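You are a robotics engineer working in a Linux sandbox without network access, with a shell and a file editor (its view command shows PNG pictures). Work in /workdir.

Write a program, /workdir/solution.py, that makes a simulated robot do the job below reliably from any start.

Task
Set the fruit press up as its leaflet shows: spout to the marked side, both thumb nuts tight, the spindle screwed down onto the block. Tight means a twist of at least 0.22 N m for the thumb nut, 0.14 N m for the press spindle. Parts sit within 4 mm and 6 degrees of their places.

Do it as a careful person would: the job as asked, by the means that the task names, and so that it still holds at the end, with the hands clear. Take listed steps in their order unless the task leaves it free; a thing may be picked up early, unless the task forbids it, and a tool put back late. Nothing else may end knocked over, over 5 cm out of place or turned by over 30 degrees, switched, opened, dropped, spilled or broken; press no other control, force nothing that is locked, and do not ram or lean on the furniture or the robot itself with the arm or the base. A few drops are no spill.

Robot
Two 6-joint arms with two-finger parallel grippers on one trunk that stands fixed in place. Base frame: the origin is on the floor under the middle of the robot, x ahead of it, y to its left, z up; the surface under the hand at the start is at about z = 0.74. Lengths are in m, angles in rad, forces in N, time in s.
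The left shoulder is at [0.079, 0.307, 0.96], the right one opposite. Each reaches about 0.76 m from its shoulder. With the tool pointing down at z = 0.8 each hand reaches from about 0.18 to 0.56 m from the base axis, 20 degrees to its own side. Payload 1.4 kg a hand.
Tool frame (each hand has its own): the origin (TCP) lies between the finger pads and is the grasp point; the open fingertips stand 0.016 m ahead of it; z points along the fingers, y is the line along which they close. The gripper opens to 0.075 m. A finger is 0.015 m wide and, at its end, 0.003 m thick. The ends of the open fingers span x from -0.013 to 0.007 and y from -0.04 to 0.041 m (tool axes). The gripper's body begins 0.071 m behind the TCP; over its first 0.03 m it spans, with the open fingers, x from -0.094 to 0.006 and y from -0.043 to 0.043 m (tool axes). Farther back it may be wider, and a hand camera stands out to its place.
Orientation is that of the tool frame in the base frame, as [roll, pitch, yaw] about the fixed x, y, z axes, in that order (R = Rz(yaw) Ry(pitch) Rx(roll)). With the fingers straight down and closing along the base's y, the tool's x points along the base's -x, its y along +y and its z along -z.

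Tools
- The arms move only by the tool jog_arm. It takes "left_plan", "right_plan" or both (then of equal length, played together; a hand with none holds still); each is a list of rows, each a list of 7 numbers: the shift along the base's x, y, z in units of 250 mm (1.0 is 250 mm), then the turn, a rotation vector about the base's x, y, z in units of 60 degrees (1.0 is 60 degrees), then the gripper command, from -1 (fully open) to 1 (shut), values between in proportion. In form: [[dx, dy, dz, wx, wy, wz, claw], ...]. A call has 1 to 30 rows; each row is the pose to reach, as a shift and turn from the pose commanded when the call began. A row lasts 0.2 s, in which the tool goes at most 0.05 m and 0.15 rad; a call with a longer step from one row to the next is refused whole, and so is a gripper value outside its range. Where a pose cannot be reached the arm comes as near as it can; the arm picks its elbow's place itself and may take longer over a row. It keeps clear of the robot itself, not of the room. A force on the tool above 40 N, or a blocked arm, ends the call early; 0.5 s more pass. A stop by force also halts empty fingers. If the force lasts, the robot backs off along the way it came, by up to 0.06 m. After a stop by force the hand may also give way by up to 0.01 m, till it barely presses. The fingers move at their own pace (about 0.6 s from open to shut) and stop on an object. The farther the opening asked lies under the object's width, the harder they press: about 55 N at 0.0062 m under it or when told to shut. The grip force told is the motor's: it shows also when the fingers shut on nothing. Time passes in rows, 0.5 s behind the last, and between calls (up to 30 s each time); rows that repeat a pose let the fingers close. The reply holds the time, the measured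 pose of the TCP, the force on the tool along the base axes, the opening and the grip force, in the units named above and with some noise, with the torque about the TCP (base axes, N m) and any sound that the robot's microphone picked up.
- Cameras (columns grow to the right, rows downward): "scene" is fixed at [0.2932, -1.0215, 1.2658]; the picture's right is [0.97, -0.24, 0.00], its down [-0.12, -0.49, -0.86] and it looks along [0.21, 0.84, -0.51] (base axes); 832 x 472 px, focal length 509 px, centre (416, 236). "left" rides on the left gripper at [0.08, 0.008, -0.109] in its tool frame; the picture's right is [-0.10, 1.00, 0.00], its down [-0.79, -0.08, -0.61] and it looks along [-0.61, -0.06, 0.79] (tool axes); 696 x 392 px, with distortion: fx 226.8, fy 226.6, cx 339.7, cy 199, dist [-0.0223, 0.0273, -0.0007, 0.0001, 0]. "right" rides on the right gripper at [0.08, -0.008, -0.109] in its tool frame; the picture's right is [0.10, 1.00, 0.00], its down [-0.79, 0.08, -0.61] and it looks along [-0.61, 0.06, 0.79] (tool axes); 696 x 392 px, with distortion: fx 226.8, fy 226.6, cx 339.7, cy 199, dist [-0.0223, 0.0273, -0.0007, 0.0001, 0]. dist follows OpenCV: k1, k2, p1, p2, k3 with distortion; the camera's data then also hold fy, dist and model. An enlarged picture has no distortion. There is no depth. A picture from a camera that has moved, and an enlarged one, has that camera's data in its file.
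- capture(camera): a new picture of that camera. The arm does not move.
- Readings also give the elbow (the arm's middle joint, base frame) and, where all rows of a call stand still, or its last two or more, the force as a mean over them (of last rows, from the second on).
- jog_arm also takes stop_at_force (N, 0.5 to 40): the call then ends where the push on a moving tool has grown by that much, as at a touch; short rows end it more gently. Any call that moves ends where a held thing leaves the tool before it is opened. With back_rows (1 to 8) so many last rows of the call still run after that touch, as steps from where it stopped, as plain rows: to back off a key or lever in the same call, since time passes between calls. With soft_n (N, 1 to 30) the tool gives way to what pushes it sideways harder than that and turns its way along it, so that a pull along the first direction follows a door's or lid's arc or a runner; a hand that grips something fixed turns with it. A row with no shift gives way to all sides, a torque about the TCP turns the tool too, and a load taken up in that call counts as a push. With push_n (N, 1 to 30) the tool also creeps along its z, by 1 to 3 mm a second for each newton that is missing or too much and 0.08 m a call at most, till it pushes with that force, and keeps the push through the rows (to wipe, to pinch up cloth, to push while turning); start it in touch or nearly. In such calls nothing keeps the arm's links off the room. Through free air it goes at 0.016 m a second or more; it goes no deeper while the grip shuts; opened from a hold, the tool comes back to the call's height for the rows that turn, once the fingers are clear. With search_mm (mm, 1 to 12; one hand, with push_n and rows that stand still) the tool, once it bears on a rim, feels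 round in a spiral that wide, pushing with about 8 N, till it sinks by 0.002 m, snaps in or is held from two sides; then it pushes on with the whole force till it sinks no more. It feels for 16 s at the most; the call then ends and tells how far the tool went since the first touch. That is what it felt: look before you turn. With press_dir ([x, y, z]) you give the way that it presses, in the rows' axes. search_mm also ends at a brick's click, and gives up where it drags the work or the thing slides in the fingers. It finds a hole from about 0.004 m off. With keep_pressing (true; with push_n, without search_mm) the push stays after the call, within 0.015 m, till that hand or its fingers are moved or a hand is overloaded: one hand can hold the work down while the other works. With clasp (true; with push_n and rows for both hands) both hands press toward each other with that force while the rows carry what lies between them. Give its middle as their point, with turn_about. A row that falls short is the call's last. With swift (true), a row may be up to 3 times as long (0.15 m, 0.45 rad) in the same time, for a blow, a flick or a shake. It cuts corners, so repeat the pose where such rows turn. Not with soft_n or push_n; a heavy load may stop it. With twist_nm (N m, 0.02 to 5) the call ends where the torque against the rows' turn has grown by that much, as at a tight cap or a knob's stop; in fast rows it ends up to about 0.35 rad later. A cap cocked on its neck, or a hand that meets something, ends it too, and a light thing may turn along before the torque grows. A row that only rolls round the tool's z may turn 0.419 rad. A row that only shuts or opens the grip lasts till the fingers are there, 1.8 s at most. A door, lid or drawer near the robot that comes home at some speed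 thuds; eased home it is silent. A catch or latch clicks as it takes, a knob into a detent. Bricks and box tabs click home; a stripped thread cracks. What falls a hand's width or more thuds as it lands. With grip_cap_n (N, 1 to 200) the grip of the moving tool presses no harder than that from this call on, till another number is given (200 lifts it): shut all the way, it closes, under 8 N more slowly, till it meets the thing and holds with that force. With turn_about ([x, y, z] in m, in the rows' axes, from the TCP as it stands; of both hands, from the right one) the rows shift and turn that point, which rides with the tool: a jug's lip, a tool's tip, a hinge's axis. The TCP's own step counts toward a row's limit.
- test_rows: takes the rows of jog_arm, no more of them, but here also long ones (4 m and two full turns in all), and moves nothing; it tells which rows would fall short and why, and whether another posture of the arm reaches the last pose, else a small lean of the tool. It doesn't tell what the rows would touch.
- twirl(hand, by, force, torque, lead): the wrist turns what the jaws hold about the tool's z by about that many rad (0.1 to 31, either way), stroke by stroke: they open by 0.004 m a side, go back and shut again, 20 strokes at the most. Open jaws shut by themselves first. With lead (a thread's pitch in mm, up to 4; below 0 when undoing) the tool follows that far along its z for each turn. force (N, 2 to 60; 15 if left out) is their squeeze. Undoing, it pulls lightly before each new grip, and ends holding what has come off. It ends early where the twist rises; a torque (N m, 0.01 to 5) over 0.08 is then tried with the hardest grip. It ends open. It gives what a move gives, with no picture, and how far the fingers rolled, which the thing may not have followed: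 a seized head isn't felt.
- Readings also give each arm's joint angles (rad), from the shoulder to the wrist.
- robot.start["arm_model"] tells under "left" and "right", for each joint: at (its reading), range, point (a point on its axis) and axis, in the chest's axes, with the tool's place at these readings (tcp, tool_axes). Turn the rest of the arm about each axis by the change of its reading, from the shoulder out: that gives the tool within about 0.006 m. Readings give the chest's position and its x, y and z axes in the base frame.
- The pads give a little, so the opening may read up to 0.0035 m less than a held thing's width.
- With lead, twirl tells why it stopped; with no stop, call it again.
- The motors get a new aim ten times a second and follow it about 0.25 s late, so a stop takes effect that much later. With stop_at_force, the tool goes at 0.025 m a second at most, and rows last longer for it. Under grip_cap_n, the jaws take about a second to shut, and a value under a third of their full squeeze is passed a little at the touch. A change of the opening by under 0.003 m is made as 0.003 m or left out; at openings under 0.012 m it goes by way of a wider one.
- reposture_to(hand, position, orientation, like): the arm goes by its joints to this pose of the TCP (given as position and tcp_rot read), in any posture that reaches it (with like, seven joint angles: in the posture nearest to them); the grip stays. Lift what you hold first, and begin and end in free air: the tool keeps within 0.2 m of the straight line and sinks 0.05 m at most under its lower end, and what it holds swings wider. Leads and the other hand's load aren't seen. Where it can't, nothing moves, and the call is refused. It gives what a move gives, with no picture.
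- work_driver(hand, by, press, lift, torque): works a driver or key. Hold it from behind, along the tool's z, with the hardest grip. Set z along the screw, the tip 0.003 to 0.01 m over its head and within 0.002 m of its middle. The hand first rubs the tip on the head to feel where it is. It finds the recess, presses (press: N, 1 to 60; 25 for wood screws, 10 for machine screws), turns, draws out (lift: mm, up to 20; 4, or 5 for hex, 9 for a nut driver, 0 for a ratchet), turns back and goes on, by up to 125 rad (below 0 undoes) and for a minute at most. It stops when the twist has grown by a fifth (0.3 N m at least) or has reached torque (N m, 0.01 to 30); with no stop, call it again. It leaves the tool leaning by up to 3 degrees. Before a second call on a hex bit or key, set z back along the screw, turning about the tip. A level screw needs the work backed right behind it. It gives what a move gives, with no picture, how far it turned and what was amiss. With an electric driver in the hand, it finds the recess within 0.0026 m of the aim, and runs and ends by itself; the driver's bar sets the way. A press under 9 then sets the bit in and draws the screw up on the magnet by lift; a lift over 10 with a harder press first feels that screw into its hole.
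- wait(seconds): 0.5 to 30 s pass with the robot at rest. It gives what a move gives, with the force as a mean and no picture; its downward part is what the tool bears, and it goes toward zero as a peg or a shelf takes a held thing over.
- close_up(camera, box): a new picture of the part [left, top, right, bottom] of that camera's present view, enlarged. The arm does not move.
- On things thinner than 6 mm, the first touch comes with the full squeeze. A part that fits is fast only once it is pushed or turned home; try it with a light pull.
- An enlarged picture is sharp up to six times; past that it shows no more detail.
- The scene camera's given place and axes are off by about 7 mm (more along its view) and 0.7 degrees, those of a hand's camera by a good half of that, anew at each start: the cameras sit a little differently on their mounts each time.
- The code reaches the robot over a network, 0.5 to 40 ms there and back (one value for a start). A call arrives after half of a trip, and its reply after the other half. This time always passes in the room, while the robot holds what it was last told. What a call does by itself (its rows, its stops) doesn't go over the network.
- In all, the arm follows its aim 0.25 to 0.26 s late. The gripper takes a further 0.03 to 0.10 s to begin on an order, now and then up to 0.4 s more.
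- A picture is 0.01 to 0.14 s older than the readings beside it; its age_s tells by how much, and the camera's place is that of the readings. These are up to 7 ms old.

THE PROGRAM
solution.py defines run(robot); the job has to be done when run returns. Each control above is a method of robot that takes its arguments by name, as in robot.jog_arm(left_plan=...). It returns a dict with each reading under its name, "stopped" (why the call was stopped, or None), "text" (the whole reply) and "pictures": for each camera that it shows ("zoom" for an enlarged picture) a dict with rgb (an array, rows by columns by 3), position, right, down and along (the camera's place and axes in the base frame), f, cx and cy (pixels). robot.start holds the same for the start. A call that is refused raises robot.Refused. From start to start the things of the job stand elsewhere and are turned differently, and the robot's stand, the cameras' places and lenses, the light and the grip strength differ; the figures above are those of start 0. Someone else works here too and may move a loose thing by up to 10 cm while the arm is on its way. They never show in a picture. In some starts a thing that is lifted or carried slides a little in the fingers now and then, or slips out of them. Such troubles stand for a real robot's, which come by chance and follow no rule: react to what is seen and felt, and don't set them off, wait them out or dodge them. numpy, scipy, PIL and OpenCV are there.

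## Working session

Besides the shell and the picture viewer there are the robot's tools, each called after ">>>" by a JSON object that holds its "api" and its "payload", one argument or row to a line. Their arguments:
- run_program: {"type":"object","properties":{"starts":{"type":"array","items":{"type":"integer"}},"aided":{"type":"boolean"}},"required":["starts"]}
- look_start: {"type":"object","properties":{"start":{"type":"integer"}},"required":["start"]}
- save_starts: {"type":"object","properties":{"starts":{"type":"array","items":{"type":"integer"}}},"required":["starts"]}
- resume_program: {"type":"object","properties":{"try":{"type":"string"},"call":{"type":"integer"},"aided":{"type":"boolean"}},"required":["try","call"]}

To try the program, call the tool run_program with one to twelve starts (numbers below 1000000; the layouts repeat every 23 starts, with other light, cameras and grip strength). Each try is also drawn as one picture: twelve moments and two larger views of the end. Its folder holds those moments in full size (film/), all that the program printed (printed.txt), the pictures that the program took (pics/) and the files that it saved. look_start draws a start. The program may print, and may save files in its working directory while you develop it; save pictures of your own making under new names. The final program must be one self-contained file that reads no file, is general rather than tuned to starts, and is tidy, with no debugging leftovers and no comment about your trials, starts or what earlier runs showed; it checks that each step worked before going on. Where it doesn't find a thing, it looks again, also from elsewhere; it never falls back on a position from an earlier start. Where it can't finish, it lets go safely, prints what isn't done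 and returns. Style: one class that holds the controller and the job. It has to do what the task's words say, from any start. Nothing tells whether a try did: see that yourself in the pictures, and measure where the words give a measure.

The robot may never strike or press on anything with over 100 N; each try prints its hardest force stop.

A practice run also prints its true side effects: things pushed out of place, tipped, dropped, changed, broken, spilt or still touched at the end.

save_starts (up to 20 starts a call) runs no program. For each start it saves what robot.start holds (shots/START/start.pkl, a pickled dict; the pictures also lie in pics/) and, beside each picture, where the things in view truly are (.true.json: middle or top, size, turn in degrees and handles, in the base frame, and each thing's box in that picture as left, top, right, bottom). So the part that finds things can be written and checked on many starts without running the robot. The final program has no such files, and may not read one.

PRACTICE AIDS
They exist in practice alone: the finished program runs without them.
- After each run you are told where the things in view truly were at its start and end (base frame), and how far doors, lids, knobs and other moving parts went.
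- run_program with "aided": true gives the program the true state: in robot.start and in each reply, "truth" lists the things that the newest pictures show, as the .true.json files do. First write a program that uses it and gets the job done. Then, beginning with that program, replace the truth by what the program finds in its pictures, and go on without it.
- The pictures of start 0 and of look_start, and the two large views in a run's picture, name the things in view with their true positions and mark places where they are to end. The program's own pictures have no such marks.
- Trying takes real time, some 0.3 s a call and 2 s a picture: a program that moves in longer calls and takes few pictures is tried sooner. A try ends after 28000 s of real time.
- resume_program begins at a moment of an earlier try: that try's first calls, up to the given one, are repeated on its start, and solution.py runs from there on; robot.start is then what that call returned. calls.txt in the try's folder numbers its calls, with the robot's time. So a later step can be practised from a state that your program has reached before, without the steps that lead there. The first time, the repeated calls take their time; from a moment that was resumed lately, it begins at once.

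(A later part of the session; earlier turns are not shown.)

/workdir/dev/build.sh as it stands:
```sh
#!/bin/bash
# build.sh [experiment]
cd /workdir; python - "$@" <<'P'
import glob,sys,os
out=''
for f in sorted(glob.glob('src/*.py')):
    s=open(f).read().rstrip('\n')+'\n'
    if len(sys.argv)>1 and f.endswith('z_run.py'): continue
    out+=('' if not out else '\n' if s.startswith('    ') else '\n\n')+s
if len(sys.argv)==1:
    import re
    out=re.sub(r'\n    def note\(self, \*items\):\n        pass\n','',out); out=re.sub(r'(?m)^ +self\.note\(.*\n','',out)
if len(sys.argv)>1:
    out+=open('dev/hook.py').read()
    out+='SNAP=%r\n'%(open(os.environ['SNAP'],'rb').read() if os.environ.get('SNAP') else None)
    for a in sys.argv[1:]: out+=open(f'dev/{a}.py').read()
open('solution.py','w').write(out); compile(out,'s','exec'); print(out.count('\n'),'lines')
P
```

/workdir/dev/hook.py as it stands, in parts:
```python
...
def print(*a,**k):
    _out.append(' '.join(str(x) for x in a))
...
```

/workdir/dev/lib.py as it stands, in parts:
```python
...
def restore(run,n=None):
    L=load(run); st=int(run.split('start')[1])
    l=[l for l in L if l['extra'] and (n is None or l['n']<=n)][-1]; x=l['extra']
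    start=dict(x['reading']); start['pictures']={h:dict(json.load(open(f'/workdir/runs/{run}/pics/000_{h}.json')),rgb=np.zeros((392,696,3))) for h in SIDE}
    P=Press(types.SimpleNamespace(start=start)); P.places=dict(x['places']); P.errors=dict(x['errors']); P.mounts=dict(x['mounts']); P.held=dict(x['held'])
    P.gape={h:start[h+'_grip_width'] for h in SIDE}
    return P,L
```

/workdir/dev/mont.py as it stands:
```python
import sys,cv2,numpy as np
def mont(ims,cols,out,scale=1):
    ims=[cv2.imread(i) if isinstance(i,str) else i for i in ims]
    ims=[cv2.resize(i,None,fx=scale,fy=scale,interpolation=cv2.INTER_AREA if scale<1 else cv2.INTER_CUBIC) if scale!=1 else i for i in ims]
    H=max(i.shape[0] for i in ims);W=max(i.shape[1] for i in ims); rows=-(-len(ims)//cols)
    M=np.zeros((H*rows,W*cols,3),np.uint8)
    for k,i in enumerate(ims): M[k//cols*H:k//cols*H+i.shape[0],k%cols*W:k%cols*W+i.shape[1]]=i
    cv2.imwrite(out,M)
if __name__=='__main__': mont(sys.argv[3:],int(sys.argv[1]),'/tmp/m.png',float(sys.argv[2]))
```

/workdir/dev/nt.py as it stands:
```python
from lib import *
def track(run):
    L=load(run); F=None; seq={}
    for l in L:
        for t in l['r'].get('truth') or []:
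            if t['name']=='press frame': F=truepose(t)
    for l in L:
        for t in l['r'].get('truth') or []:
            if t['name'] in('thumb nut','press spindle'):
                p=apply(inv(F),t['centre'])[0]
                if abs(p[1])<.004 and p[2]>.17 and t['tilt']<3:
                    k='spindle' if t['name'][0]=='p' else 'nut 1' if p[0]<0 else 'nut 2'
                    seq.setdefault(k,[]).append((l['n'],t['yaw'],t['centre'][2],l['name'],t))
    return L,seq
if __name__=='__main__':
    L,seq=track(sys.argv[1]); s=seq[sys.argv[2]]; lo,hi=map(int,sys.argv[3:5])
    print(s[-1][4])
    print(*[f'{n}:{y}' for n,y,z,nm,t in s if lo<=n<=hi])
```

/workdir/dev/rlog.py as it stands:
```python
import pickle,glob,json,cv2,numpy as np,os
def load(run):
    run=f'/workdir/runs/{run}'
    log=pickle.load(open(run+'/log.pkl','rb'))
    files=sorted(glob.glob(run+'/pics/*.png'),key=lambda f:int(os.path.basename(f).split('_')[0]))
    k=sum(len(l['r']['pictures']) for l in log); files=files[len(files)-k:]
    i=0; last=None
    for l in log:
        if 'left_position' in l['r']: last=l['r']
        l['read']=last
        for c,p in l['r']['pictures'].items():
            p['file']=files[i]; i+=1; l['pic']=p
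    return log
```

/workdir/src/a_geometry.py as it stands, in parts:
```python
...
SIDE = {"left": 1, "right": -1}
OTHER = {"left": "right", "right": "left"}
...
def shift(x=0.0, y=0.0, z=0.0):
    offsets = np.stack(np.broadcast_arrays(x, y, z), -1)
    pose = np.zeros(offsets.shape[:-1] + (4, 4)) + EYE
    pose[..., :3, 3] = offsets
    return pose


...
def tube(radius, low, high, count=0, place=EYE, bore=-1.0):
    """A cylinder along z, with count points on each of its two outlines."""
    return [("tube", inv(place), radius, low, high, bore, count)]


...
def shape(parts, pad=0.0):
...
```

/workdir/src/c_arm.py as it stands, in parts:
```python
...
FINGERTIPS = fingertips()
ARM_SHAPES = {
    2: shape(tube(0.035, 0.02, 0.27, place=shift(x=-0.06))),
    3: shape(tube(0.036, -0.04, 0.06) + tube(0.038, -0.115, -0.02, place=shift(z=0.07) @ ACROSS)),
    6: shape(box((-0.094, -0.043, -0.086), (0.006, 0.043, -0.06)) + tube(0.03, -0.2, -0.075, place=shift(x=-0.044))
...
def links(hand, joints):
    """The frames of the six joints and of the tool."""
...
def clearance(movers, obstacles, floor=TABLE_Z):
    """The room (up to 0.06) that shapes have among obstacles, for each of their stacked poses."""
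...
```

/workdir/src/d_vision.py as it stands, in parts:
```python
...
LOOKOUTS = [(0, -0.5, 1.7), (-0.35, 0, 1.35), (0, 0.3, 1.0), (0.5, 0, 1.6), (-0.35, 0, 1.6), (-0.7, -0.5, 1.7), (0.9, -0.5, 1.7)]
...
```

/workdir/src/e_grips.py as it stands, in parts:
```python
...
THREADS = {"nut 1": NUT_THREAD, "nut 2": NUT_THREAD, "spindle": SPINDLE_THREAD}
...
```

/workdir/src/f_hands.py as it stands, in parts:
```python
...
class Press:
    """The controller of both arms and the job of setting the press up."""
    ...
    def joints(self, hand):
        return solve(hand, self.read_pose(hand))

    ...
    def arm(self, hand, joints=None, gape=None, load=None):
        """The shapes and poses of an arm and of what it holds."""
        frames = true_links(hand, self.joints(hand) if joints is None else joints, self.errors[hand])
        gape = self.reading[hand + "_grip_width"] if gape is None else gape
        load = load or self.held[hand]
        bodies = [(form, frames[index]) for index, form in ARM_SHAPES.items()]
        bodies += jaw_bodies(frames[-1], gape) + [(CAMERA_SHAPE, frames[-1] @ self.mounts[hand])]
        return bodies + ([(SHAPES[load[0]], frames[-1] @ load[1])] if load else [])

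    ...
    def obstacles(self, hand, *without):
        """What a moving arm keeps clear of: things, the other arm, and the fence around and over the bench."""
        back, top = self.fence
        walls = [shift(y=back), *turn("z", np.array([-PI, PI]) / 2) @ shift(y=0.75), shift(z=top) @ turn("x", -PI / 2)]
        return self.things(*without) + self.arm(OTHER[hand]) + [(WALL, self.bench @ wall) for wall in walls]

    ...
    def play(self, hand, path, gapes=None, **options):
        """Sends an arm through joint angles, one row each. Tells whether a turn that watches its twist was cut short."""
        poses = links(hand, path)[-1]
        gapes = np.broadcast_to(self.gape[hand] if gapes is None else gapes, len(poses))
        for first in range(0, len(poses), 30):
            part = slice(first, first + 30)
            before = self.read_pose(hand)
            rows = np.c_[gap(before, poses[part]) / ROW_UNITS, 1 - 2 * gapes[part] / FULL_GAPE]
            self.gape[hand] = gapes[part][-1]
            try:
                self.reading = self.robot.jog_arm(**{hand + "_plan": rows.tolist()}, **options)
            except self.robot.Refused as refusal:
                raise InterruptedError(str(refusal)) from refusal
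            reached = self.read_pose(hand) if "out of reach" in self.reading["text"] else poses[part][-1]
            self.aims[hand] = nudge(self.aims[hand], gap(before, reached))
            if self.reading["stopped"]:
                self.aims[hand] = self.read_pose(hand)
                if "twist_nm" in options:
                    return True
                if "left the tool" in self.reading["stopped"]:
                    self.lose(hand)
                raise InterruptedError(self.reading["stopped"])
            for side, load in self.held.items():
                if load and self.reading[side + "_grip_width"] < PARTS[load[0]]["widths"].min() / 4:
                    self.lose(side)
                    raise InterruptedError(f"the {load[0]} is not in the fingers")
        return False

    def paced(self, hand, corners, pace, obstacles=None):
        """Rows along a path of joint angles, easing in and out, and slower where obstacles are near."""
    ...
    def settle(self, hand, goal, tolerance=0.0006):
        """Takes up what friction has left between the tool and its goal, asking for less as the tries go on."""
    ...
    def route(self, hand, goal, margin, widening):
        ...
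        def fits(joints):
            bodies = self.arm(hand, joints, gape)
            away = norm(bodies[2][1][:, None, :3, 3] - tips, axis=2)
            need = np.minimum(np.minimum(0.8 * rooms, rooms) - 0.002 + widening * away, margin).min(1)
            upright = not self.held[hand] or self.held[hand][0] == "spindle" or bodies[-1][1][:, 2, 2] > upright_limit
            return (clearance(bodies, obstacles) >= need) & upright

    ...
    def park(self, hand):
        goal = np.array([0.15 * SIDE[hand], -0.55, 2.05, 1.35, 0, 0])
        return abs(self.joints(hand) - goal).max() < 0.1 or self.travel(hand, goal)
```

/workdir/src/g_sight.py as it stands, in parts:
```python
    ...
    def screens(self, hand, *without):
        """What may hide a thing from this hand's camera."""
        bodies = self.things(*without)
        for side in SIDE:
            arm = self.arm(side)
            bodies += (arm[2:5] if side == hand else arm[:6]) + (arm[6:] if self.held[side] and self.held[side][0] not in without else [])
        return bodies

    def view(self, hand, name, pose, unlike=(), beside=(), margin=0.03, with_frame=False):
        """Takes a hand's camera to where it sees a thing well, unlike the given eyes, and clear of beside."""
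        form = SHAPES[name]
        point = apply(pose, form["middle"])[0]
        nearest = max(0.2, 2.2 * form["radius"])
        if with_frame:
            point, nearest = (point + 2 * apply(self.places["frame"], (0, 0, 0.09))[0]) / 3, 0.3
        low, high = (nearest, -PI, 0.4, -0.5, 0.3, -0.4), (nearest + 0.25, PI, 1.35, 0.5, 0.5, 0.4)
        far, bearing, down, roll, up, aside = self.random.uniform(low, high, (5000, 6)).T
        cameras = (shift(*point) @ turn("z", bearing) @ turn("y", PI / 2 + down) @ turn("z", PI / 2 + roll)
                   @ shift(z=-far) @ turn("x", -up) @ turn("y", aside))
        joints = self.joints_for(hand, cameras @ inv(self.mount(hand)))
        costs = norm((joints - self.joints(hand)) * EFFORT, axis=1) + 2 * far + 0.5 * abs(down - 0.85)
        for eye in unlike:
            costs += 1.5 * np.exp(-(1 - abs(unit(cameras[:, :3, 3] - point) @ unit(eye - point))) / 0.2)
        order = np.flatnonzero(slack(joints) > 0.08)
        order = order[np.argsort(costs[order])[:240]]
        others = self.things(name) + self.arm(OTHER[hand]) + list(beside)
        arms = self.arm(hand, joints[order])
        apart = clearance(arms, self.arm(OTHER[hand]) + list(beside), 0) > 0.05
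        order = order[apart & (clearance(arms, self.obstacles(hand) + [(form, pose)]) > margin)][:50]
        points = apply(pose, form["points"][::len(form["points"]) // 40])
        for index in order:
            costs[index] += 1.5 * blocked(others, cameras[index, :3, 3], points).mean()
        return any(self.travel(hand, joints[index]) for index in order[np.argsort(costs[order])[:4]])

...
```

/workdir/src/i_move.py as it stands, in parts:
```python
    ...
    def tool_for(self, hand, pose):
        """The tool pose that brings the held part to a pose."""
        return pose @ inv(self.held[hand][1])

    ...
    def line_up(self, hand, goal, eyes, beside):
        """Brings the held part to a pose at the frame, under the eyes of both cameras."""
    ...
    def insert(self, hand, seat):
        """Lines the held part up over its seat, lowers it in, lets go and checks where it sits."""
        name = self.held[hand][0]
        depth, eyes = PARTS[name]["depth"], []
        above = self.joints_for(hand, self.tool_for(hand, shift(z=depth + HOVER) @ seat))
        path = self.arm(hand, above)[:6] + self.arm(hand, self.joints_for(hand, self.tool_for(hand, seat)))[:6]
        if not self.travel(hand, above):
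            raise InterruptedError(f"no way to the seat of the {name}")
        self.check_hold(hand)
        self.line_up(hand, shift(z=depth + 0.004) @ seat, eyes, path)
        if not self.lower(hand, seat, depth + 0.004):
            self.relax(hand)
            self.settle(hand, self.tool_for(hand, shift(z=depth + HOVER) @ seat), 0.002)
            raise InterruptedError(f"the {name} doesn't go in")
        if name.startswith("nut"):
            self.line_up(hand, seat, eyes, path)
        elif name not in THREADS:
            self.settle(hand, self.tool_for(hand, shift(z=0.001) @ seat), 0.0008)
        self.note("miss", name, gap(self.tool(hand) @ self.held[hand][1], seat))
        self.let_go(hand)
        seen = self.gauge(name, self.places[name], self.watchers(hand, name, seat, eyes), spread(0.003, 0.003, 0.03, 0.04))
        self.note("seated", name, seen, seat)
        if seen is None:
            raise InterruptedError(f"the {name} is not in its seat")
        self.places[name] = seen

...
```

```bash
cd /workdir/dev; sed -n '/INSTALL plate/,/INSTALL block/p' ../runs/022_start28/dev.txt | grep -E "plan|miss|seated|caught|Trying|text|stopped" | cut -c1-150 | head -90
```

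```text
[664 706s] plan plate left cost 1.65 final tilt 1 heading 84 at [-0.      0.      0.0235]
Trying again: the plate is not where it was
[671 720s] plan plate left cost 1.63 final tilt 1 heading 84 at [ 0.     -0.      0.0235]
Trying again: the plate is not where it was
[680 735s] plan plate left cost 1.65 final tilt 10 heading 69 at [-0.      0.      0.0235]
[691 748s] plan plate left cost 1.05 final tilt 10 heading 86 at 
[705 773s] miss plate [-1.6, -2.7, -10.5, 0.0, 0.1, 0.1] F [-1.4, -0.3, -0.6] vs true [0.1, -0.6, 0.5, 0.1, -0.1, -94.8]
  [715] text: right hand out of reach, approached as far as the arm can: row 12 (row 12: the arm would meet the other arm; short by 0.009 m and 0.052 
[717 781s] miss plate [-1.7, 0.4, -0.4, 0.3, 0.2, 0.0] F [-0.5, -0.3, -0.9] vs true [0.3, -0.7, 0.4, -0.0, -0.4, -94.8]
[721 784s] miss plate [-1.4, -0.3, -26.5, -0.2, 0.2, 0.1] F [0.8, 1.2, 0.2] vs true [-0.0, -0.0, 0.5, 0.3, 0.0, -94.9]
[722 785s] miss plate [0.4, -0.7, -20.4, -0.2, 0.2, 0.0] F [3.2, 0.2, 0.0] vs true [0.1, 0.3, 0.4, 0.3, 0.0, -94.8]
[723 786s] miss plate [-0.4, -0.0, -20.1, -0.1, 0.3, 0.0] F [-0.7, 0.1, 0.3] vs true [0.0, -0.3, 0.1, 0.3, -0.1, -94.8]
  [724] text: left hand out of reach, approached as far as the arm can: row 2 (row 2: the arm would meet the other arm; short by 0.005 m and 0.0 rad)
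[724 787s] miss plate [-0.3, -0.0, -20.1, -0.1, 0.3, 0.0] F [0.0, 0.2, 0.3] vs true [-0.1, -0.3, 0.1, 0.3, -0.1, -94.8]
  [725] text: left hand out of reach, approached as far as the arm can: row 2 (row 2: the arm would meet the other arm; short by 0.005 m and 0.0 rad)
[725 788s] miss plate [-0.3, -0.0, -20.1, -0.1, 0.3, 0.0] F [0.6, -0.4, 0.6] vs true [-0.1, -0.3, 0.1, 0.3, -0.1, -94.8]
  [726] text: left hand out of reach, approached as far as the arm can: row 2 (row 2: the arm would meet the other arm; short by 0.005 m and 0.0 rad)
[726 789s] miss plate [-0.3, -0.0, -20.1, -0.1, 0.3, 0.0] F [-0.4, 0.4, -0.5] vs true [-0.1, -0.3, 0.1, 0.3, -0.1, -94.8]
  [727] text: left hand out of reach, approached as far as the arm can: row 2 (row 2: the arm would meet the other arm; short by 0.006 m and 0.0 rad)
[727 790s] miss plate [-0.3, -0.0, -20.1, -0.1, 0.3, 0.0] F [-0.2, 0.0, 1.1] vs true [-0.1, -0.3, 0.1, 0.3, -0.1, -94.8]
  [728] text: left hand out of reach, approached as far as the arm can: row 2 (row 2: the arm would meet the other arm; short by 0.007 m and 0.0 rad)
[728 791s] miss plate [-0.3, -0.0, -20.0, -0.1, 0.3, 0.0] F [0.6, 0.1, -0.3] vs true [-0.1, -0.3, -0.0, 0.3, -0.1, -94.8]
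[728 791s] caught 0.02 0.0038
[734 796s] miss plate [1.1, -1.5, -23.2, -0.0, 0.1, 0.1] F [-0.5, -0.2, 0.7] vs true [-0.5, 0.1, 0.2, 0.1, -0.0, -94.8]
[735 797s] miss plate [0.9, -1.3, -17.4, -0.0, 0.3, 0.1] F [0.0, 0.2, -0.1] vs true [-0.3, -0.0, 0.4, 0.2, -0.2, -94.9]
  [736] text: left hand out of reach, approached as far as the arm can: row 3 (row 3: the arm would meet the other arm; short by 0.003 m and 0.0 rad)
[736 798s] miss plate [0.8, -1.3, -16.9, -0.0, 0.3, 0.0] F [0.5, 0.0, 0.0] vs true [-0.2, -0.0, -0.1, 0.2, -0.2, -94.8]
  [737] text: left hand out of reach, approached as far as the arm can: row 2 (row 2: the arm would meet the other arm; short by 0.005 m and 0.0 rad)
[737 799s] miss plate [0.8, -1.3, -16.8, -0.0, 0.3, 0.0] F [-0.3, -0.7, -0.2] vs true [-0.2, -0.0, -0.2, 0.2, -0.2, -94.8]
  [738] text: left hand out of reach, approached as far as the arm can: row 2 (row 2: the arm would meet the other arm; short by 0.006 m and 0.0 rad)
[738 800s] miss plate [0.8, -1.3, -16.8, -0.0, 0.3, 0.0] F [1.6, 0.3, -0.4] vs true [-0.2, -0.0, -0.2, 0.2, -0.2, -94.8]
  [739] text: left hand out of reach, approached as far as the arm can: row 2 (row 2: the arm would meet the other arm; short by 0.004 m and 0.0 rad)
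[739 801s] miss plate [0.8, -1.3, -16.8, -0.0, 0.3, 0.0] F [0.3, -0.1, -0.5] vs true [-0.2, -0.0, -0.2, 0.2, -0.2, -94.8]
  [740] text: left hand out of reach, approached as far as the arm can: row 2 (row 2: the arm would meet the other arm; short by 0.006 m and 0.0 rad)
[740 802s] miss plate [0.8, -1.3, -16.8, -0.0, 0.3, 0.0] F [0.1, -0.2, 0.9] vs true [-0.2, -0.0, -0.2, 0.2, -0.2, -94.8]
[740 802s] caught 0.0168 0.0034
  [743] text: left hand out of reach, approached as far as the arm can: row 1 (row 1: the arm would meet the other arm; short by 0.003 m and 0.0 rad)
  [744] text: left hand out of reach, approached as far as the arm can: row 1 (row 1: the arm would meet the other arm; short by 0.003 m and 0.0 rad)
  [745] text: left hand out of reach, approached as far as the arm can: row 1 (row 1: the arm would meet the other arm; short by 0.003 m and 0.0 rad)
  [749] text: left hand out of reach, approached as far as the arm can: row 1 (row 1: the arm would meet the other arm; short by 0.003 m and 0.0 rad)
[750 810s] miss plate [0.7, -0.2, -18.3, -0.0, 0.2, 0.2] F [-0.4, -0.9, -0.7] vs true [-0.2, -1.2, 0.3, 0.2, -0.1, -94.9]
  [751] text: left hand out of reach, approached as far as the arm can: row 2 (row 2: the arm would meet the other arm; short by 0.004 m and 0.0 rad)
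[751 811s] miss plate [0.6, -0.2, -18.3, -0.0, 0.2, 0.2] F [-1.0, -0.9, -1.1] vs true [-0.1, -1.2, 0.3, 0.2, -0.1, -94.9]
  [752] text: left hand out of reach, approached as far as the arm can: row 2 (row 2: the arm would meet the other arm; short by 0.004 m and 0.0 rad)
[752 812s] miss plate [0.6, -0.2, -18.3, -0.0, 0.2, 0.2] F [-1.2, -0.7, -0.9] vs true [-0.1, -1.2, 0.3, 0.2, -0.1, -94.9]
  [753] text: left hand out of reach, approached as far as the arm can: row 2 (row 2: the arm would meet the other arm; short by 0.005 m and 0.0 rad)
[753 813s] miss plate [0.6, -0.2, -18.3, -0.0, 0.2, 0.2] F [-0.4, -0.9, -1.4] vs true [-0.1, -1.2, 0.3, 0.2, -0.1, -94.9]
  [754] text: left hand out of reach, approached as far as the arm can: row 2 (row 2: the arm would meet the other arm; short by 0.006 m and 0.0 rad)
[754 814s] miss plate [0.6, -0.2, -18.4, -0.0, 0.2, 0.2] F [-1.4, 0.1, -1.2] vs true [-0.1, -1.2, 0.4, 0.2, -0.1, -95.9]
  [755] text: left hand out of reach, approached as far as the arm can: row 2 (row 2: the arm would meet the other arm; short by 0.006 m and 0.0 rad)
[755 815s] miss plate [0.5, -0.2, -18.4, -0.0, 0.2, 0.2] F [-0.6, 0.4, -0.7] vs true [0.0, -1.2, 0.4, 0.2, -0.1, -95.9]
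  [756] text: left hand out of reach, approached as far as the arm can: row 2 (row 2: the arm would meet the other arm; short by 0.006 m and 0.0 rad)
[756 816s] miss plate [0.5, -0.2, -18.4, -0.0, 0.2, 0.2] F [0.1, -0.6, -0.5] vs true [0.0, -1.2, 0.4, 0.2, -0.1, -95.9]
[756 816s] caught 0.0184 -0.0049
  [766] text: left hand out of reach, approached as far as the arm can: row 3 (row 3: the arm would meet the other arm; short by 0.004 m and 0.017 rad
[766 825s] miss plate [1.1, -3.8, -21.5, -0.2, -0.5, 0.0] F [-1.5, -0.9, -0.9] vs true [-0.6, -0.6, -0.5, -0.3, 0.5, -95.8]
  [767] text: left hand out of reach, approached as far as the arm can: row 2 (row 2: the arm would meet the other arm; short by 0.003 m and 0.0 rad)
[767 826s] miss plate [0.9, -4.0, -21.6, -0.2, -0.4, -0.0] F [1.8, 0.8, 0.3] vs true [-0.3, -0.4, -0.4, -0.2, 0.4, -95.7]
  [768] text: left hand out of reach, approached as far as the arm can: row 2 (row 2: the arm would meet the other arm; short by 0.004 m and 0.0 rad)
[768 826s] miss plate [0.9, -4.0, -21.6, -0.2, -0.4, -0.0] F [0.6, -0.2, -0.5] vs true [-0.3, -0.4, -0.4, -0.2, 0.4, -95.7]
  [769] text: left hand out of reach, approached as far as the arm can: row 2 (row 2: the arm would meet the other arm; short by 0.006 m and 0.0 rad)
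[769 827s] miss plate [0.9, -4.0, -21.6, -0.2, -0.4, -0.0] F [0.3, 0.7, 0.9] vs true [-0.3, -0.4, -0.4, -0.2, 0.4, -95.7]
  [770] text: left hand out of reach, approached as far as the arm can: row 2 (row 2: the arm would meet the other arm; short by 0.007 m and 0.0 rad)
[770 828s] miss plate [0.9, -4.0, -21.6, -0.2, -0.4, -0.0] F [0.1, 1.1, -0.9] vs true [-0.3, -0.4, -0.4, -0.2, 0.4, -95.7]
  [771] text: left hand out of reach, approached as far as the arm can: row 2 (row 2: the arm would meet the other arm; short by 0.005 m and 0.0 rad)
[771 829s] miss plate [0.9, -4.0, -21.6, -0.2, -0.4, -0.0] F [0.3, 0.3, -0.2] vs true [-0.3, -0.4, -0.4, -0.2, 0.4, -95.7]
  [772] text: left hand out of reach, approached as far as the arm can: row 2 (row 2: the arm would meet the other arm; short by 0.005 m and 0.0 rad)
[772 830s] miss plate [0.9, -4.0, -21.6, -0.2, -0.5, 0.0] F [1.1, 0.6, -0.6] vs true [-0.4, -0.4, -0.4, -0.3, 0.5, -95.8]
[772 830s] caught 0.0216 -0.0008
[779 837s] miss plate [-0.4, 0.6, -25.0, -0.1, 0.5, -0.0] F [0.4, 0.2, 0.3] vs true [0.9, -0.9, -0.0, 0.5, -0.3, -95.7]
[780 838s] miss plate [1.3, 0.9, -21.5, 0.2, 0.4, 0.2] F [-0.3, -0.3, 0.9] vs true [0.3, -0.2, -0.5, 0.2, -0.5, -95.9]
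  [781] text: left hand out of reach, approached as far as the arm can: row 3 (row 3: the arm would meet the other arm; short by 0.004 m and 0.0 rad)
[781 840s] miss plate [1.3, 0.9, -20.7, 0.1, 0.5, 0.2] F [-0.1, 1.2, 1.5] vs true [0.3, -0.3, -0.3, 0.3, -0.5, -95.9]
  [782] text: left hand out of reach, approached as far as the arm can: row 2 (row 2: the arm would meet the other arm; short by 0.004 m and 0.0 rad)
[782 841s] miss plate [1.3, 0.8, -20.6, 0.1, 0.5, 0.2] F [-0.1, 0.3, 2.5] vs true [0.3, -0.2, -0.4, 0.3, -0.5, -95.9]
  [783] text: left hand out of reach, approached as far as the arm can: row 2 (row 2: the arm would meet the other arm; short by 0.006 m and 0.0 rad)
[783 842s] miss plate [1.3, 0.8, -20.6, 0.1, 0.5, 0.2] F [0.5, 0.0, 2.0] vs true [0.3, -0.2, -0.4, 0.3, -0.5, -95.9]
  [784] text: left hand out of reach, approached as far as the arm can: row 2 (row 2: the arm would meet the other arm; short by 0.006 m and 0.0 rad)
[784 842s] miss plate [1.3, 0.8, -20.5, 0.1, 0.5, 0.2] F [0.0, 1.3, 2.4] vs true [0.3, -0.2, -0.5, 0.3, -0.5, -95.9]
  [785] text: left hand out of reach, approached as far as the arm can: row 2 (row 2: the arm would meet the other arm; short by 0.007 m and 0.0 rad)
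[785 843s] miss plate [1.3, 0.9, -20.4, 0.2, 0.4, 0.2] F [-0.4, 0.7, 2.3] vs true [0.3, -0.2, -0.6, 0.2, -0.5, -95.9]
  [786] text: left hand out of reach, approached as far as the arm can: row 2 (row 2: the arm would meet the other arm; short by 0.006 m and 0.0 rad)
[786 844s] miss plate [1.4, 0.9, -20.3, 0.2, 0.4, 0.2] F [0.4, 1.0, 2.6] vs true [0.2, -0.2, -0.7, 0.2, -0.5, -95.9]
[786 844s] caught 0.0203 0.0018
  [789] text: left hand out of reach, approached as far as the arm can: row 3 (row 3: the arm would meet the other arm; short by 0.005 m and 0.0 rad)
  [790] text: left hand out of reach, approached as far as the arm can: row 2 (row 2: the arm would meet the other arm; short by 0.003 m and 0.017 rad
  [791] text: left hand out of reach, approached as far as the arm can: row 2 (row 2: the arm would meet the other arm; short by 0.006 m and 0.017 rad
  [792] text: left hand out of reach, approached as far as the arm can: row 2 (row 2: the arm would meet the other arm; short by 0.005 m and 0.017 rad
  [793] text: left hand out of reach, approached as far as the arm can: row 2 (row 2: the arm would meet the other arm; short by 0.004 m and 0.017 rad
  [794] text: left hand out of reach, approached as far as the arm can: row 2 (row 2: the arm would meet the other arm; short by 0.004 m and 0.017 rad
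```

```bash
cd /workdir/dev; grep -c "meet the other arm" ../runs/0{18,19,22}_*/dev.txt | grep -v ":0"; grep -c "robot's body" ../runs/0{18,19,22}_*/dev.txt | grep -v ":0"; cat > k3.py <<'P'
from lib import *
import re
UP=shape(tube(0.035,0,0.264))
for run in sys.argv[1:]:
    ns=[int(m) for m in re.findall(r'\[(\d+)\] text:.*other arm',open(f'../runs/{run}/dev.txt').read())]
    for n in ns[:1]+ns[1:2]+ns[-1:]:
        P,L=restore(run,n); P.reading=[l for l in L if l['n']==n][0]['r']; P.held=dict.fromkeys(SIDE); P.errors={h:np.zeros(21) for h in SIDE}
        A={h:[(UP,links(h,P.joints(h))[1])]+P.arm(h) for h in SIDE}
        M=np.array([[float(clearance([a],[b],0)) for b in A['right']] for a in A['left']])
        print(run,n,P.joints('left').round(2),P.joints('right').round(2),np.unravel_index(M.argmin(),M.shape),M.min().round(3))
P
OMP_NUM_THREADS=1 python k3.py $(cd ../runs; grep -l "meet the other arm" 0{18,19,22}_*/dev.txt | cut -d/ -f1)
```

```text
../runs/018_start5/dev.txt:4
../runs/019_start10/dev.txt:32
../runs/022_start23/dev.txt:28
../runs/022_start28/dev.txt:61
../runs/022_start35/dev.txt:1
../runs/019_start1/dev.txt:1
018_start5 943 [-0.24  0.22  2.11  0.82 -0.85  1.6 ] [1.39 0.44 0.86 1.23 0.51 1.27] (np.int64(1), np.int64(5)) 0.032
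018_start5 944 [-0.24  0.22  2.11  0.82 -0.85  1.6 ] [1.39 0.44 0.86 1.23 0.51 1.27] (np.int64(1), np.int64(5)) 0.032
018_start5 947 [-0.25  0.22  2.11  0.83 -0.86  1.6 ] [1.39 0.44 0.86 1.23 0.51 1.27] (np.int64(1), np.int64(5)) 0.032
019_start10 288 [-1.24  0.16  1.7   0.42 -0.29 -0.46] [ 0.47  0.53  1.6   0.95  0.16 -1.59] (np.int64(3), np.int64(1)) 0.042
019_start10 300 [-1.24  0.16  1.7   0.42 -0.29 -0.45] [ 0.47  0.53  1.64  0.9   0.15 -1.58] (np.int64(3), np.int64(1)) 0.038
019_start10 345 [-1.24  0.16  1.7   0.42 -0.29 -0.46] [ 0.47  0.54  1.65  0.86  0.17 -1.59] (np.int64(3), np.int64(1)) 0.037
022_start23 193 [-1.28  0.59  1.24  0.89 -0.88 -1.71] [ 0.26  1.19  0.62  1.28 -0.33 -1.32] (np.int64(3), np.int64(0)) 0.006
022_start23 196 [-1.28  0.59  1.24  0.89 -0.88 -1.71] [ 0.26  1.19  0.62  1.28 -0.33 -1.32] (np.int64(3), np.int64(0)) 0.006
022_start23 533 [-1.18  0.42  1.27  0.99 -0.58 -1.56] [0.25 0.69 1.08 1.31 0.   1.8 ] (np.int64(2), np.int64(1)) 0.037
022_start28 545 [0.36 0.59 1.76 0.68 0.17 0.92] [1.31 0.95 0.68 0.85 0.46 1.18] (np.int64(0), np.int64(2)) -0.003
022_start28 715 [ 0.45  0.44  1.67  1.11  0.18 -1.01] [1.35 0.78 0.91 0.54 0.33 0.68] (np.int64(0), np.int64(5)) -0.004
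022_start28 829 [ 0.44  0.43  1.71  1.09  0.18 -1.02] [1.35 0.79 0.91 0.54 0.33 0.68] (np.int64(0), np.int64(5)) -0.005
022_start35 193 [-0.97  0.64  1.16  0.74 -0.29 -0.72] [0.17 1.04 0.79 1.31 0.32 1.79] (np.int64(2), np.int64(1)) 0.04
022_start35 193 [-0.97  0.64  1.16  0.74 -0.29 -0.72] [0.17 1.04 0.79 1.31 0.32 1.79] (np.int64(2), np.int64(1)) 0.04
```

```bash
cd /workdir/dev; for r in ../runs/022_*; do echo -n "$(basename $r) "; awk '/^INSTALL/{p=$2$3} /caught/{c[p]=c[p]" "int($4*1000)} END{for(k in c)printf "%s:%s; ",k,c[k]; print ""}' $r/dev.txt; done;  sed -n '/INSTALL basket/,/INSTALL plate/p' ../runs/022_start42/dev.txt | grep -E "miss|seated|caught" | cut -c1-170; grep -B6 -A3 "steps farther" ../runs/022_start23/dev.txt | cut -c1-200
```

```text
022_start23 pan: 6 6; 
022_start24 basket: 17; block: 12; 
022_start27 plate: 20; 
022_start28 plate: 20 16 18 21 20 21 21 23 20 21 21; 
022_start29 
022_start32 
022_start33 plate: 22; 
022_start35 
022_start36 
022_start38 
022_start40 
022_start42 block: 13; beam: 6 6 4 3 3; plate: 21; 
[215 267s] miss basket [-1.7, -3.0, -11.3, -0.4, 0.3, -0.1] F [-3.0, -1.6, -3.6] vs true [-0.2, -0.4, 0.8, 0.2, -0.5, 78.6]
[230 278s] miss basket [1.0, 1.7, 2.9, 0.1, -0.4, -0.0] F [1.0, 0.4, -4.8] vs true [0.1, -0.2, 0.1, 0.1, 0.4, 78.5]
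[239 284s] miss basket [-1.2, 0.6, -0.8, -0.0, 0.0, 0.1] F [0.0, 0.6, -4.2] vs true [0.3, -0.0, 0.8, -0.0, -0.1, 78.4]
[245 289s] miss basket [1.1, 0.9, -20.3, 0.2, -0.1, -0.0] F [2.5, 2.2, -3.9] vs true [-0.0, -0.3, 0.3, -0.1, 0.2, 78.5]
[246 290s] miss basket [0.1, 0.3, -20.3, 0.1, -0.0, -0.2] F [-2.2, -1.1, -2.5] vs true [1.0, -0.8, 0.3, -0.0, 0.1, 78.7]
[247 291s] miss basket [-2.2, -2.4, -15.9, -0.2, 0.5, -0.0] F [-0.5, -0.8, -3.8] vs true [1.3, -0.1, -0.6, -0.2, -0.6, 78.5]
[248 293s] miss basket [-0.0, -0.4, -5.4, -0.1, 0.1, 0.1] F [-1.0, 0.3, -3.9] vs true [1.1, -1.1, -0.1, -0.0, -0.1, 78.4]
[249 294s] miss basket [0.1, 0.1, 0.0, -0.1, 0.1, 0.1] F [0.5, 0.8, -2.3] vs true [1.0, -1.5, -0.5, -0.0, -0.1, 78.4]
[252 296s] miss basket [0.6, 0.1, -1.2, 0.2, -0.2, -0.0] F [-3.3, -2.1, -5.6] vs true [0.5, -1.6, 0.2, 0.0, 0.3, 78.5]
[262 304s] seated basket ([-2.2, 1.0, 1.9, -0.1, -0.0, 0.0], 'vs true [-0.1, -0.5, 1.9, -0.1, 0.1, 78.5]', 'z', 0.0319)
[478 591s] look right beam 0.84 [-0.4, -2.5, 0.9, -0.1, -0.0, -0.1] vs true [1.6, -2.3, 1.2, -0.4, 0.1, 179.3]
[480 593s] look right beam 0.83 [0.2, 0.1, 0.1, -0.2, -0.0, -0.0] vs true [1.8, -2.2, 1.2, -0.4, 0.4, 179.2]
[488 600s] took right beam 0.036
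[492 604s] hold right beam 0.74 [-2.7, 1.4, 0.9, -1.6, -0.4, 0.0] 
[492 604s] plan beam right cost 2.88 final tilt 2 heading -90 at 
  [495] text: right hand out of reach, approached as far as the arm can: row 17 (row 17: joint 4 at its end (1 is at the shoulder); short by 0.011 m and 0.07 rad)
Trying again: row 1 steps farther than a row can; nothing moved
[497 616s] hold right beam 0.71 [-0.1, 0.2, 0.5, -0.2, -0.6, -0.0] 
[497 616s] plan beam right cost 3.04 final tilt 1 heading -90 at 
[500 621s] hold right beam 0.76 [-0.0, -0.0, -0.0, -0.3, 0.1, -0.1] 
```

```bash
cd /workdir; grep -n "\[:6\]\|\[2:5\]\|\[6:\]\|bodies\[2\]\|bodies\[-1\]" src/*.py | cut -c1-200; python - <<'P'
def sub(f,a,b,n=1):
    s=open(f).read(); assert s.count(a)==n,(f,a,s.count(a)); open(f,'w').write(s.replace(a,b))
sub('src/c_arm.py','''ARM_SHAPES = {
''','''ARM_SHAPES = {
    1: shape(tube(0.038, 0, 0.29)),
''')
sub('src/c_arm.py','''TRUNK =''','''GRIPPER, BARE_ARM, LOAD = slice(3, 6), slice(0, 7), slice(7, None)
TRUNK =''')
sub('src/f_hands.py','''        """The shapes and poses of an arm and of what it holds."""''','''        """The shapes and poses of upper arm, forearm, wrist, hand, both fingers, camera and what is held."""''')
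sub('src/f_hands.py','''            away = norm(bodies[2][1][:, None, :3, 3] - tips, axis=2)''','''            away = norm(bodies[GRIPPER][0][1][:, None, :3, 3] - tips, axis=2)''')
sub('src/g_sight.py','''            bodies += (arm[2:5] if side == hand else arm[:6]) + (arm[6:] if self.held[side] and self.held[side][0] not in without else [])
''','''            bodies += arm[GRIPPER if side == hand else BARE_ARM]
            if self.held[side] and self.held[side][0] not in without:
                bodies += arm[LOAD]
''')
sub('src/g_sight.py','list(beside), 0) > 0.05','list(beside), 0) > 0.058')
sub('src/i_move.py','[:6]','[BARE_ARM]',4)
sub('src/f_hands.py','''                    raise InterruptedError(f"the {load[0]} is not in the fingers")
''','''                    raise InterruptedError(f"the {load[0]} is not in the fingers")
            if hand == self.worker and "the other arm" in self.reading["text"]:
                self.park(OTHER[hand])
''')
sub('src/i_move.py','''        if name.startswith("nut"):
            self.line_up(hand, seat, eyes, path)
        elif name not in THREADS:
            self.settle(hand, self.tool_for(hand, shift(z=0.001) @ seat), 0.0008)
''','''        if name not in ("beam", "spindle"):
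            self.line_up(hand, seat if name in THREADS else shift(z=0.001) @ seat, eyes, path)
''')
P
cd dev; export OMP_NUM_THREADS=1; python - <<'P'
from lib import *
start=pickle.load(open('../shots/0/start.pkl','rb')); P=Press(types.SimpleNamespace(start=start))
for j in ([0.15,-0.55,2.05,1.35,0,0],[0,1.2,.6,1.3,0,0],[-1,1.4,.6,1.0,0,0]):
    print([round(float(clearance([b],P.obstacles('left'))),3) for b in P.arm('left',np.array(j))])
P
(timeout 560 python t11.py 5 0 12 > /tmp/a.txt &  timeout 560 python t11.py 19 3 6 > /tmp/b.txt; wait); cat /tmp/a.txt /tmp/b.txt
```

```text
src/b_parts.py:80:                       solids=[solid[:6] + (0,) if solid[0] == "tube" else solid for solid in SHAPES["pan"]["solids"]])
src/c_arm.py:102:    return errors[:6] + errors[6:12] * levers(links(hand, joints))
src/f_hands.py:170:            away = norm(bodies[2][1][:, None, :3, 3] - tips, axis=2)
src/f_hands.py:172:            upright = not self.held[hand] or self.held[hand][0] == "spindle" or bodies[-1][1][:, 2, 2] > upright_limit
src/g_sight.py:23:            bodies += (arm[2:5] if side == hand else arm[:6]) + (arm[6:] if self.held[side] and self.held[side][0] not in without else [])
src/i_move.py:12:            bodies = self.arm(hand, joints[(slice(None), *index)], part["gape"])[:6]
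src/i_move.py:28:            bodies = self.arm(hand, joints, part["gape"])[:6] + [(SHAPES[part["name"]], poses)]
src/i_move.py:258:        path = self.arm(hand, above)[:6] + self.arm(hand, self.joints_for(hand, self.tool_for(hand, seat)))[:6]
[0.022, 0.06, 0.06, 0.06, 0.06, 0.06, 0.06]
[0.004, 0.06, 0.023, -0.058, -0.13, -0.13, -0.023]
[-0.004, -0.008, -0.076, -0.167, -0.238, -0.237, -0.139]
5 y0.22 pan:l1.8/10 (1.1)  basket:l1.7/50 (0.8)  plate:l1.6/10 (1.0)  block:l1.7/10 (1.2)  beam:l2.0/30 (0.8)  nut 1:l1.7/20 (0.8) Sl10/150/1.8  nut 2:l1.7/30 (0.8) Sl40/130/1.9  spindle:l4.0/35 (1.2) Sl40/105/1.7  17
0 y0.21 pan:l4.3/20 (4.2) r2.5/30 (1.4)  basket:r1.0/10 (0.7)  plate:r1.3/30 (0.8)  block:l1.9/50 (1.3)  beam:r6.4/7 (4.0) r2.2/20 (1.3)  nut 1:r1.8/30 (0.8) Sr45/110/2.0  nut 2:r1.7/30 (0.8) Sr50/130/1.9  spindle:r3.0/5 (1.2) Sr50/105/1.7  24
12 y0.21 pan:r2.7/20 (1.9)  basket:r1.0/40 (0.6)  plate:r1.2/30 (0.8)  block:r1.7/20 (1.2)  beam:TOW4.5 l5.5/50 (4.8) r2.6/10 (1.7)  nut 1:r1.8/30 (0.8) Sr45/130/1.9  nut 2:r1.7/30 (0.8) Sr45/130/1.9  spindle:r6.2/48 (5.1) r2.9/5 (1.3) Sr45/105/1.7  39
19 y0.21 pan:l2.1/40 (1.2)  basket:r1.0/50 (0.6)  plate:l1.3/30 (0.8)  block:l1.8/30 (1.2)  beam:r4.7/30 (4.6) l2.5/50 (1.2)  nut 1:l1.9/50 (0.8) Sl50/130/2.0  nut 2:r1.9/40 (0.8) Sr50/110/2.1  spindle:r2.7/5 (1.2) Sl50/105/1.7  14
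3 y0.21 pan:l3.5/30 (1.8)  basket:r0.9/40 (0.6)  plate:l1.3/30 (0.8)  block:l1.9/45 (1.2)  beam:r2.2/45 (1.0)  nut 1:l1.9/45 (0.8) Sl50/130/1.9  nut 2:r1.8/30 (0.8) Sr50/110/2.0  spindle:r5.1/20 (5.0) r2.8/5 (1.2) Sl50/105/1.7  22
6 y0.32 pan:r2.2/40 (1.3)  basket:r1.0/10 (0.7)  plate:r1.4/40 (0.8)  block:r1.9/45 (1.2)  beam:r4.3/20 (2.0)  nut 1:r1.8/30 (0.8) Sr45/110/2.0  nut 2:r1.7/30 (0.8) Sr50/130/1.9  spindle:r6.4/48 (4.9) l2.7/5 (1.2) Sr50/105/1.7  23
```

```bash
cd /workdir; sed -i 's/1: shape(tube(0.038, 0, 0.29)),/1: shape(tube(0.038, 0.06, 0.29)),/' src/c_arm.py; cd dev; export OMP_NUM_THREADS=1; python - <<'P'
from lib import *
start=pickle.load(open('../shots/0/start.pkl','rb')); P=Press(types.SimpleNamespace(start=start))
for b,l,e in LOOKOUTS:
    print([round(float(clearance([x],P.obstacles('left'))),3) for x in P.arm('left',np.array([b,l,e,1.5,0,0]))])
for run,n in (('022_start28',715),('022_start28',545),('022_start23',193)):
    P,L=restore(run,n); P.reading=[l for l in L if l['n']==n][0]['r']; print(clearance(P.arm('left'),P.arm('right'),0))
P
cd ..; dev/build.sh devp e10
```

```text
[0.06, 0.06, 0.06, 0.06, 0.06, 0.06, 0.06]
[0.06, 0.06, 0.06, 0.06, 0.06, 0.06, 0.06]
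[0.06, 0.06, 0.06, 0.06, 0.06, 0.06, 0.06]
[0.06, 0.06, 0.06, 0.06, 0.06, 0.06, 0.06]
[0.06, 0.06, 0.06, 0.06, 0.06, 0.06, 0.06]
[0.06, 0.06, 0.06, 0.06, 0.06, 0.06, 0.06]
[0.06, 0.06, 0.06, 0.06, 0.06, 0.06, 0.06]
-0.014003393124518912
-0.017208292700135627
0.008756746824191673
1898 lines
```

```bash
cd /workdir/dev; cat nt2.py | head -30; for r in 24 35 36 38; do sed -n '/INSTALL spindle/,$p' ../runs/022_start$r/dev.txt | grep -E "stroke|cinch|tight" | tail -14 | awk '{ if($3=="cinch") printf "c(%.2f,%.1f,%.1f) ",$4,$5*57.3,$6*1000; else if($3=="stroke") printf "S(%.0f,%s,%.2f) ",$6*57.3,$7,$8; else printf "T(%s,%s)",$5,$6 } END{print ""}'; done; python - <<'P'
import pickle
L=pickle.load(open('../runs/022_start24/log.pkl','rb'))
print([t for l in L[-30:] for t in l['r'].get('truth') or [] if t['name']=='press spindle'][-1])
P
```

```text
from nt import *
import re
for run in sys.argv[2:]:
    L,seq=track(run); txt=open(f'/workdir/runs/{run}/dev.txt').read().split('\n')
    for name in sys.argv[1].split(','):
        if name not in seq: continue
        s=seq[name]; ns=np.array([x[0] for x in s]); Y={x[0]:x[1] for x in s}
        def y(n): return Y[ns[ns<=n].max()]
        on=False; out=[]; last=None
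        for t in txt:
            if 'sweep' in t: on=name in t
            m=re.match(r'\[(\d+) \d+s\] (\w+) (.*)',t)
            if not(on and m): continue
            n=int(m[1]); a=m[3].split()
            if m[2]=='stroke': out.append(f"|S{np.degrees(float(a[-4])):.0f}{a[-3][0]} {float(a[-2]):.2f}@{y(n):.0f}")
            if m[2]=='cinch': out.append(f"{float(a[0]):.2f}@{y(n):.0f}"+(f"w{float(a[2])*1e3:.1f}" if name=='spindle' else ''))
            if m[2]=='tight': out.append(f"fr{float(a[-1]):.2f} end@{s[-1][1]:.0f}")
        k=[i for i,o in enumerate(out) if o.startswith('|') and 'T' in o]
        print(run[4:],name,*out[max(0,(k or [0])[0]-2):][:40])
S(92,False,0.09) S(90,False,0.04) S(92,False,0.04) S(88,False,0.04) S(91,False,0.07) S(92,False,0.02) S(89,False,0.08) S(91,False,0.12) S(92,False,0.04) S(82,True,-0.19) c(0.17,-5.6,57.3) c(0.66,-6.2,57.3) S(0,False,0.66) T(-0.0,0.08)
S(92,False,0.08) S(91,False,0.08) S(92,False,0.07) S(90,False,0.09) S(91,False,0.11) S(89,False,-0.02) S(92,False,0.10) S(91,False,0.15) S(91,False,0.08) S(83,True,-0.19) c(0.38,-27.3,57.2) c(0.76,-27.7,57.2) S(0,False,0.76) T(0.0011,0.0824)
S(89,False,0.08) S(92,False,0.13) S(90,False,0.07) S(93,False,0.09) S(88,False,0.29) S(19,True,-0.04) c(0.29,58.1,20.9) c(0.35,56.7,20.9) c(0.27,55.4,20.9) c(0.26,53.6,20.9) c(0.23,52.1,20.9) c(0.51,51.0,20.9) S(7,False,0.51) T(-0.0003,0.0838)
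S(90,False,0.02) S(90,False,0.11) S(91,False,0.01) S(91,False,0.08) S(91,False,0.02) S(89,False,0.10) S(92,False,0.05) S(89,False,0.07) S(90,False,0.05) S(90,False,0.09) S(82,True,-0.16) c(0.72,-12.4,57.5) S(0,False,0.72) T(0.0003,0.0833)
{'name': 'press spindle', 'centre': [0.495, -0.099, 0.925], 'size': [0.058, 0.021, 0.096], 'yaw': 82.0, 'tilt': 0, 'foot_top_z': [0.877, 0.973]}
```

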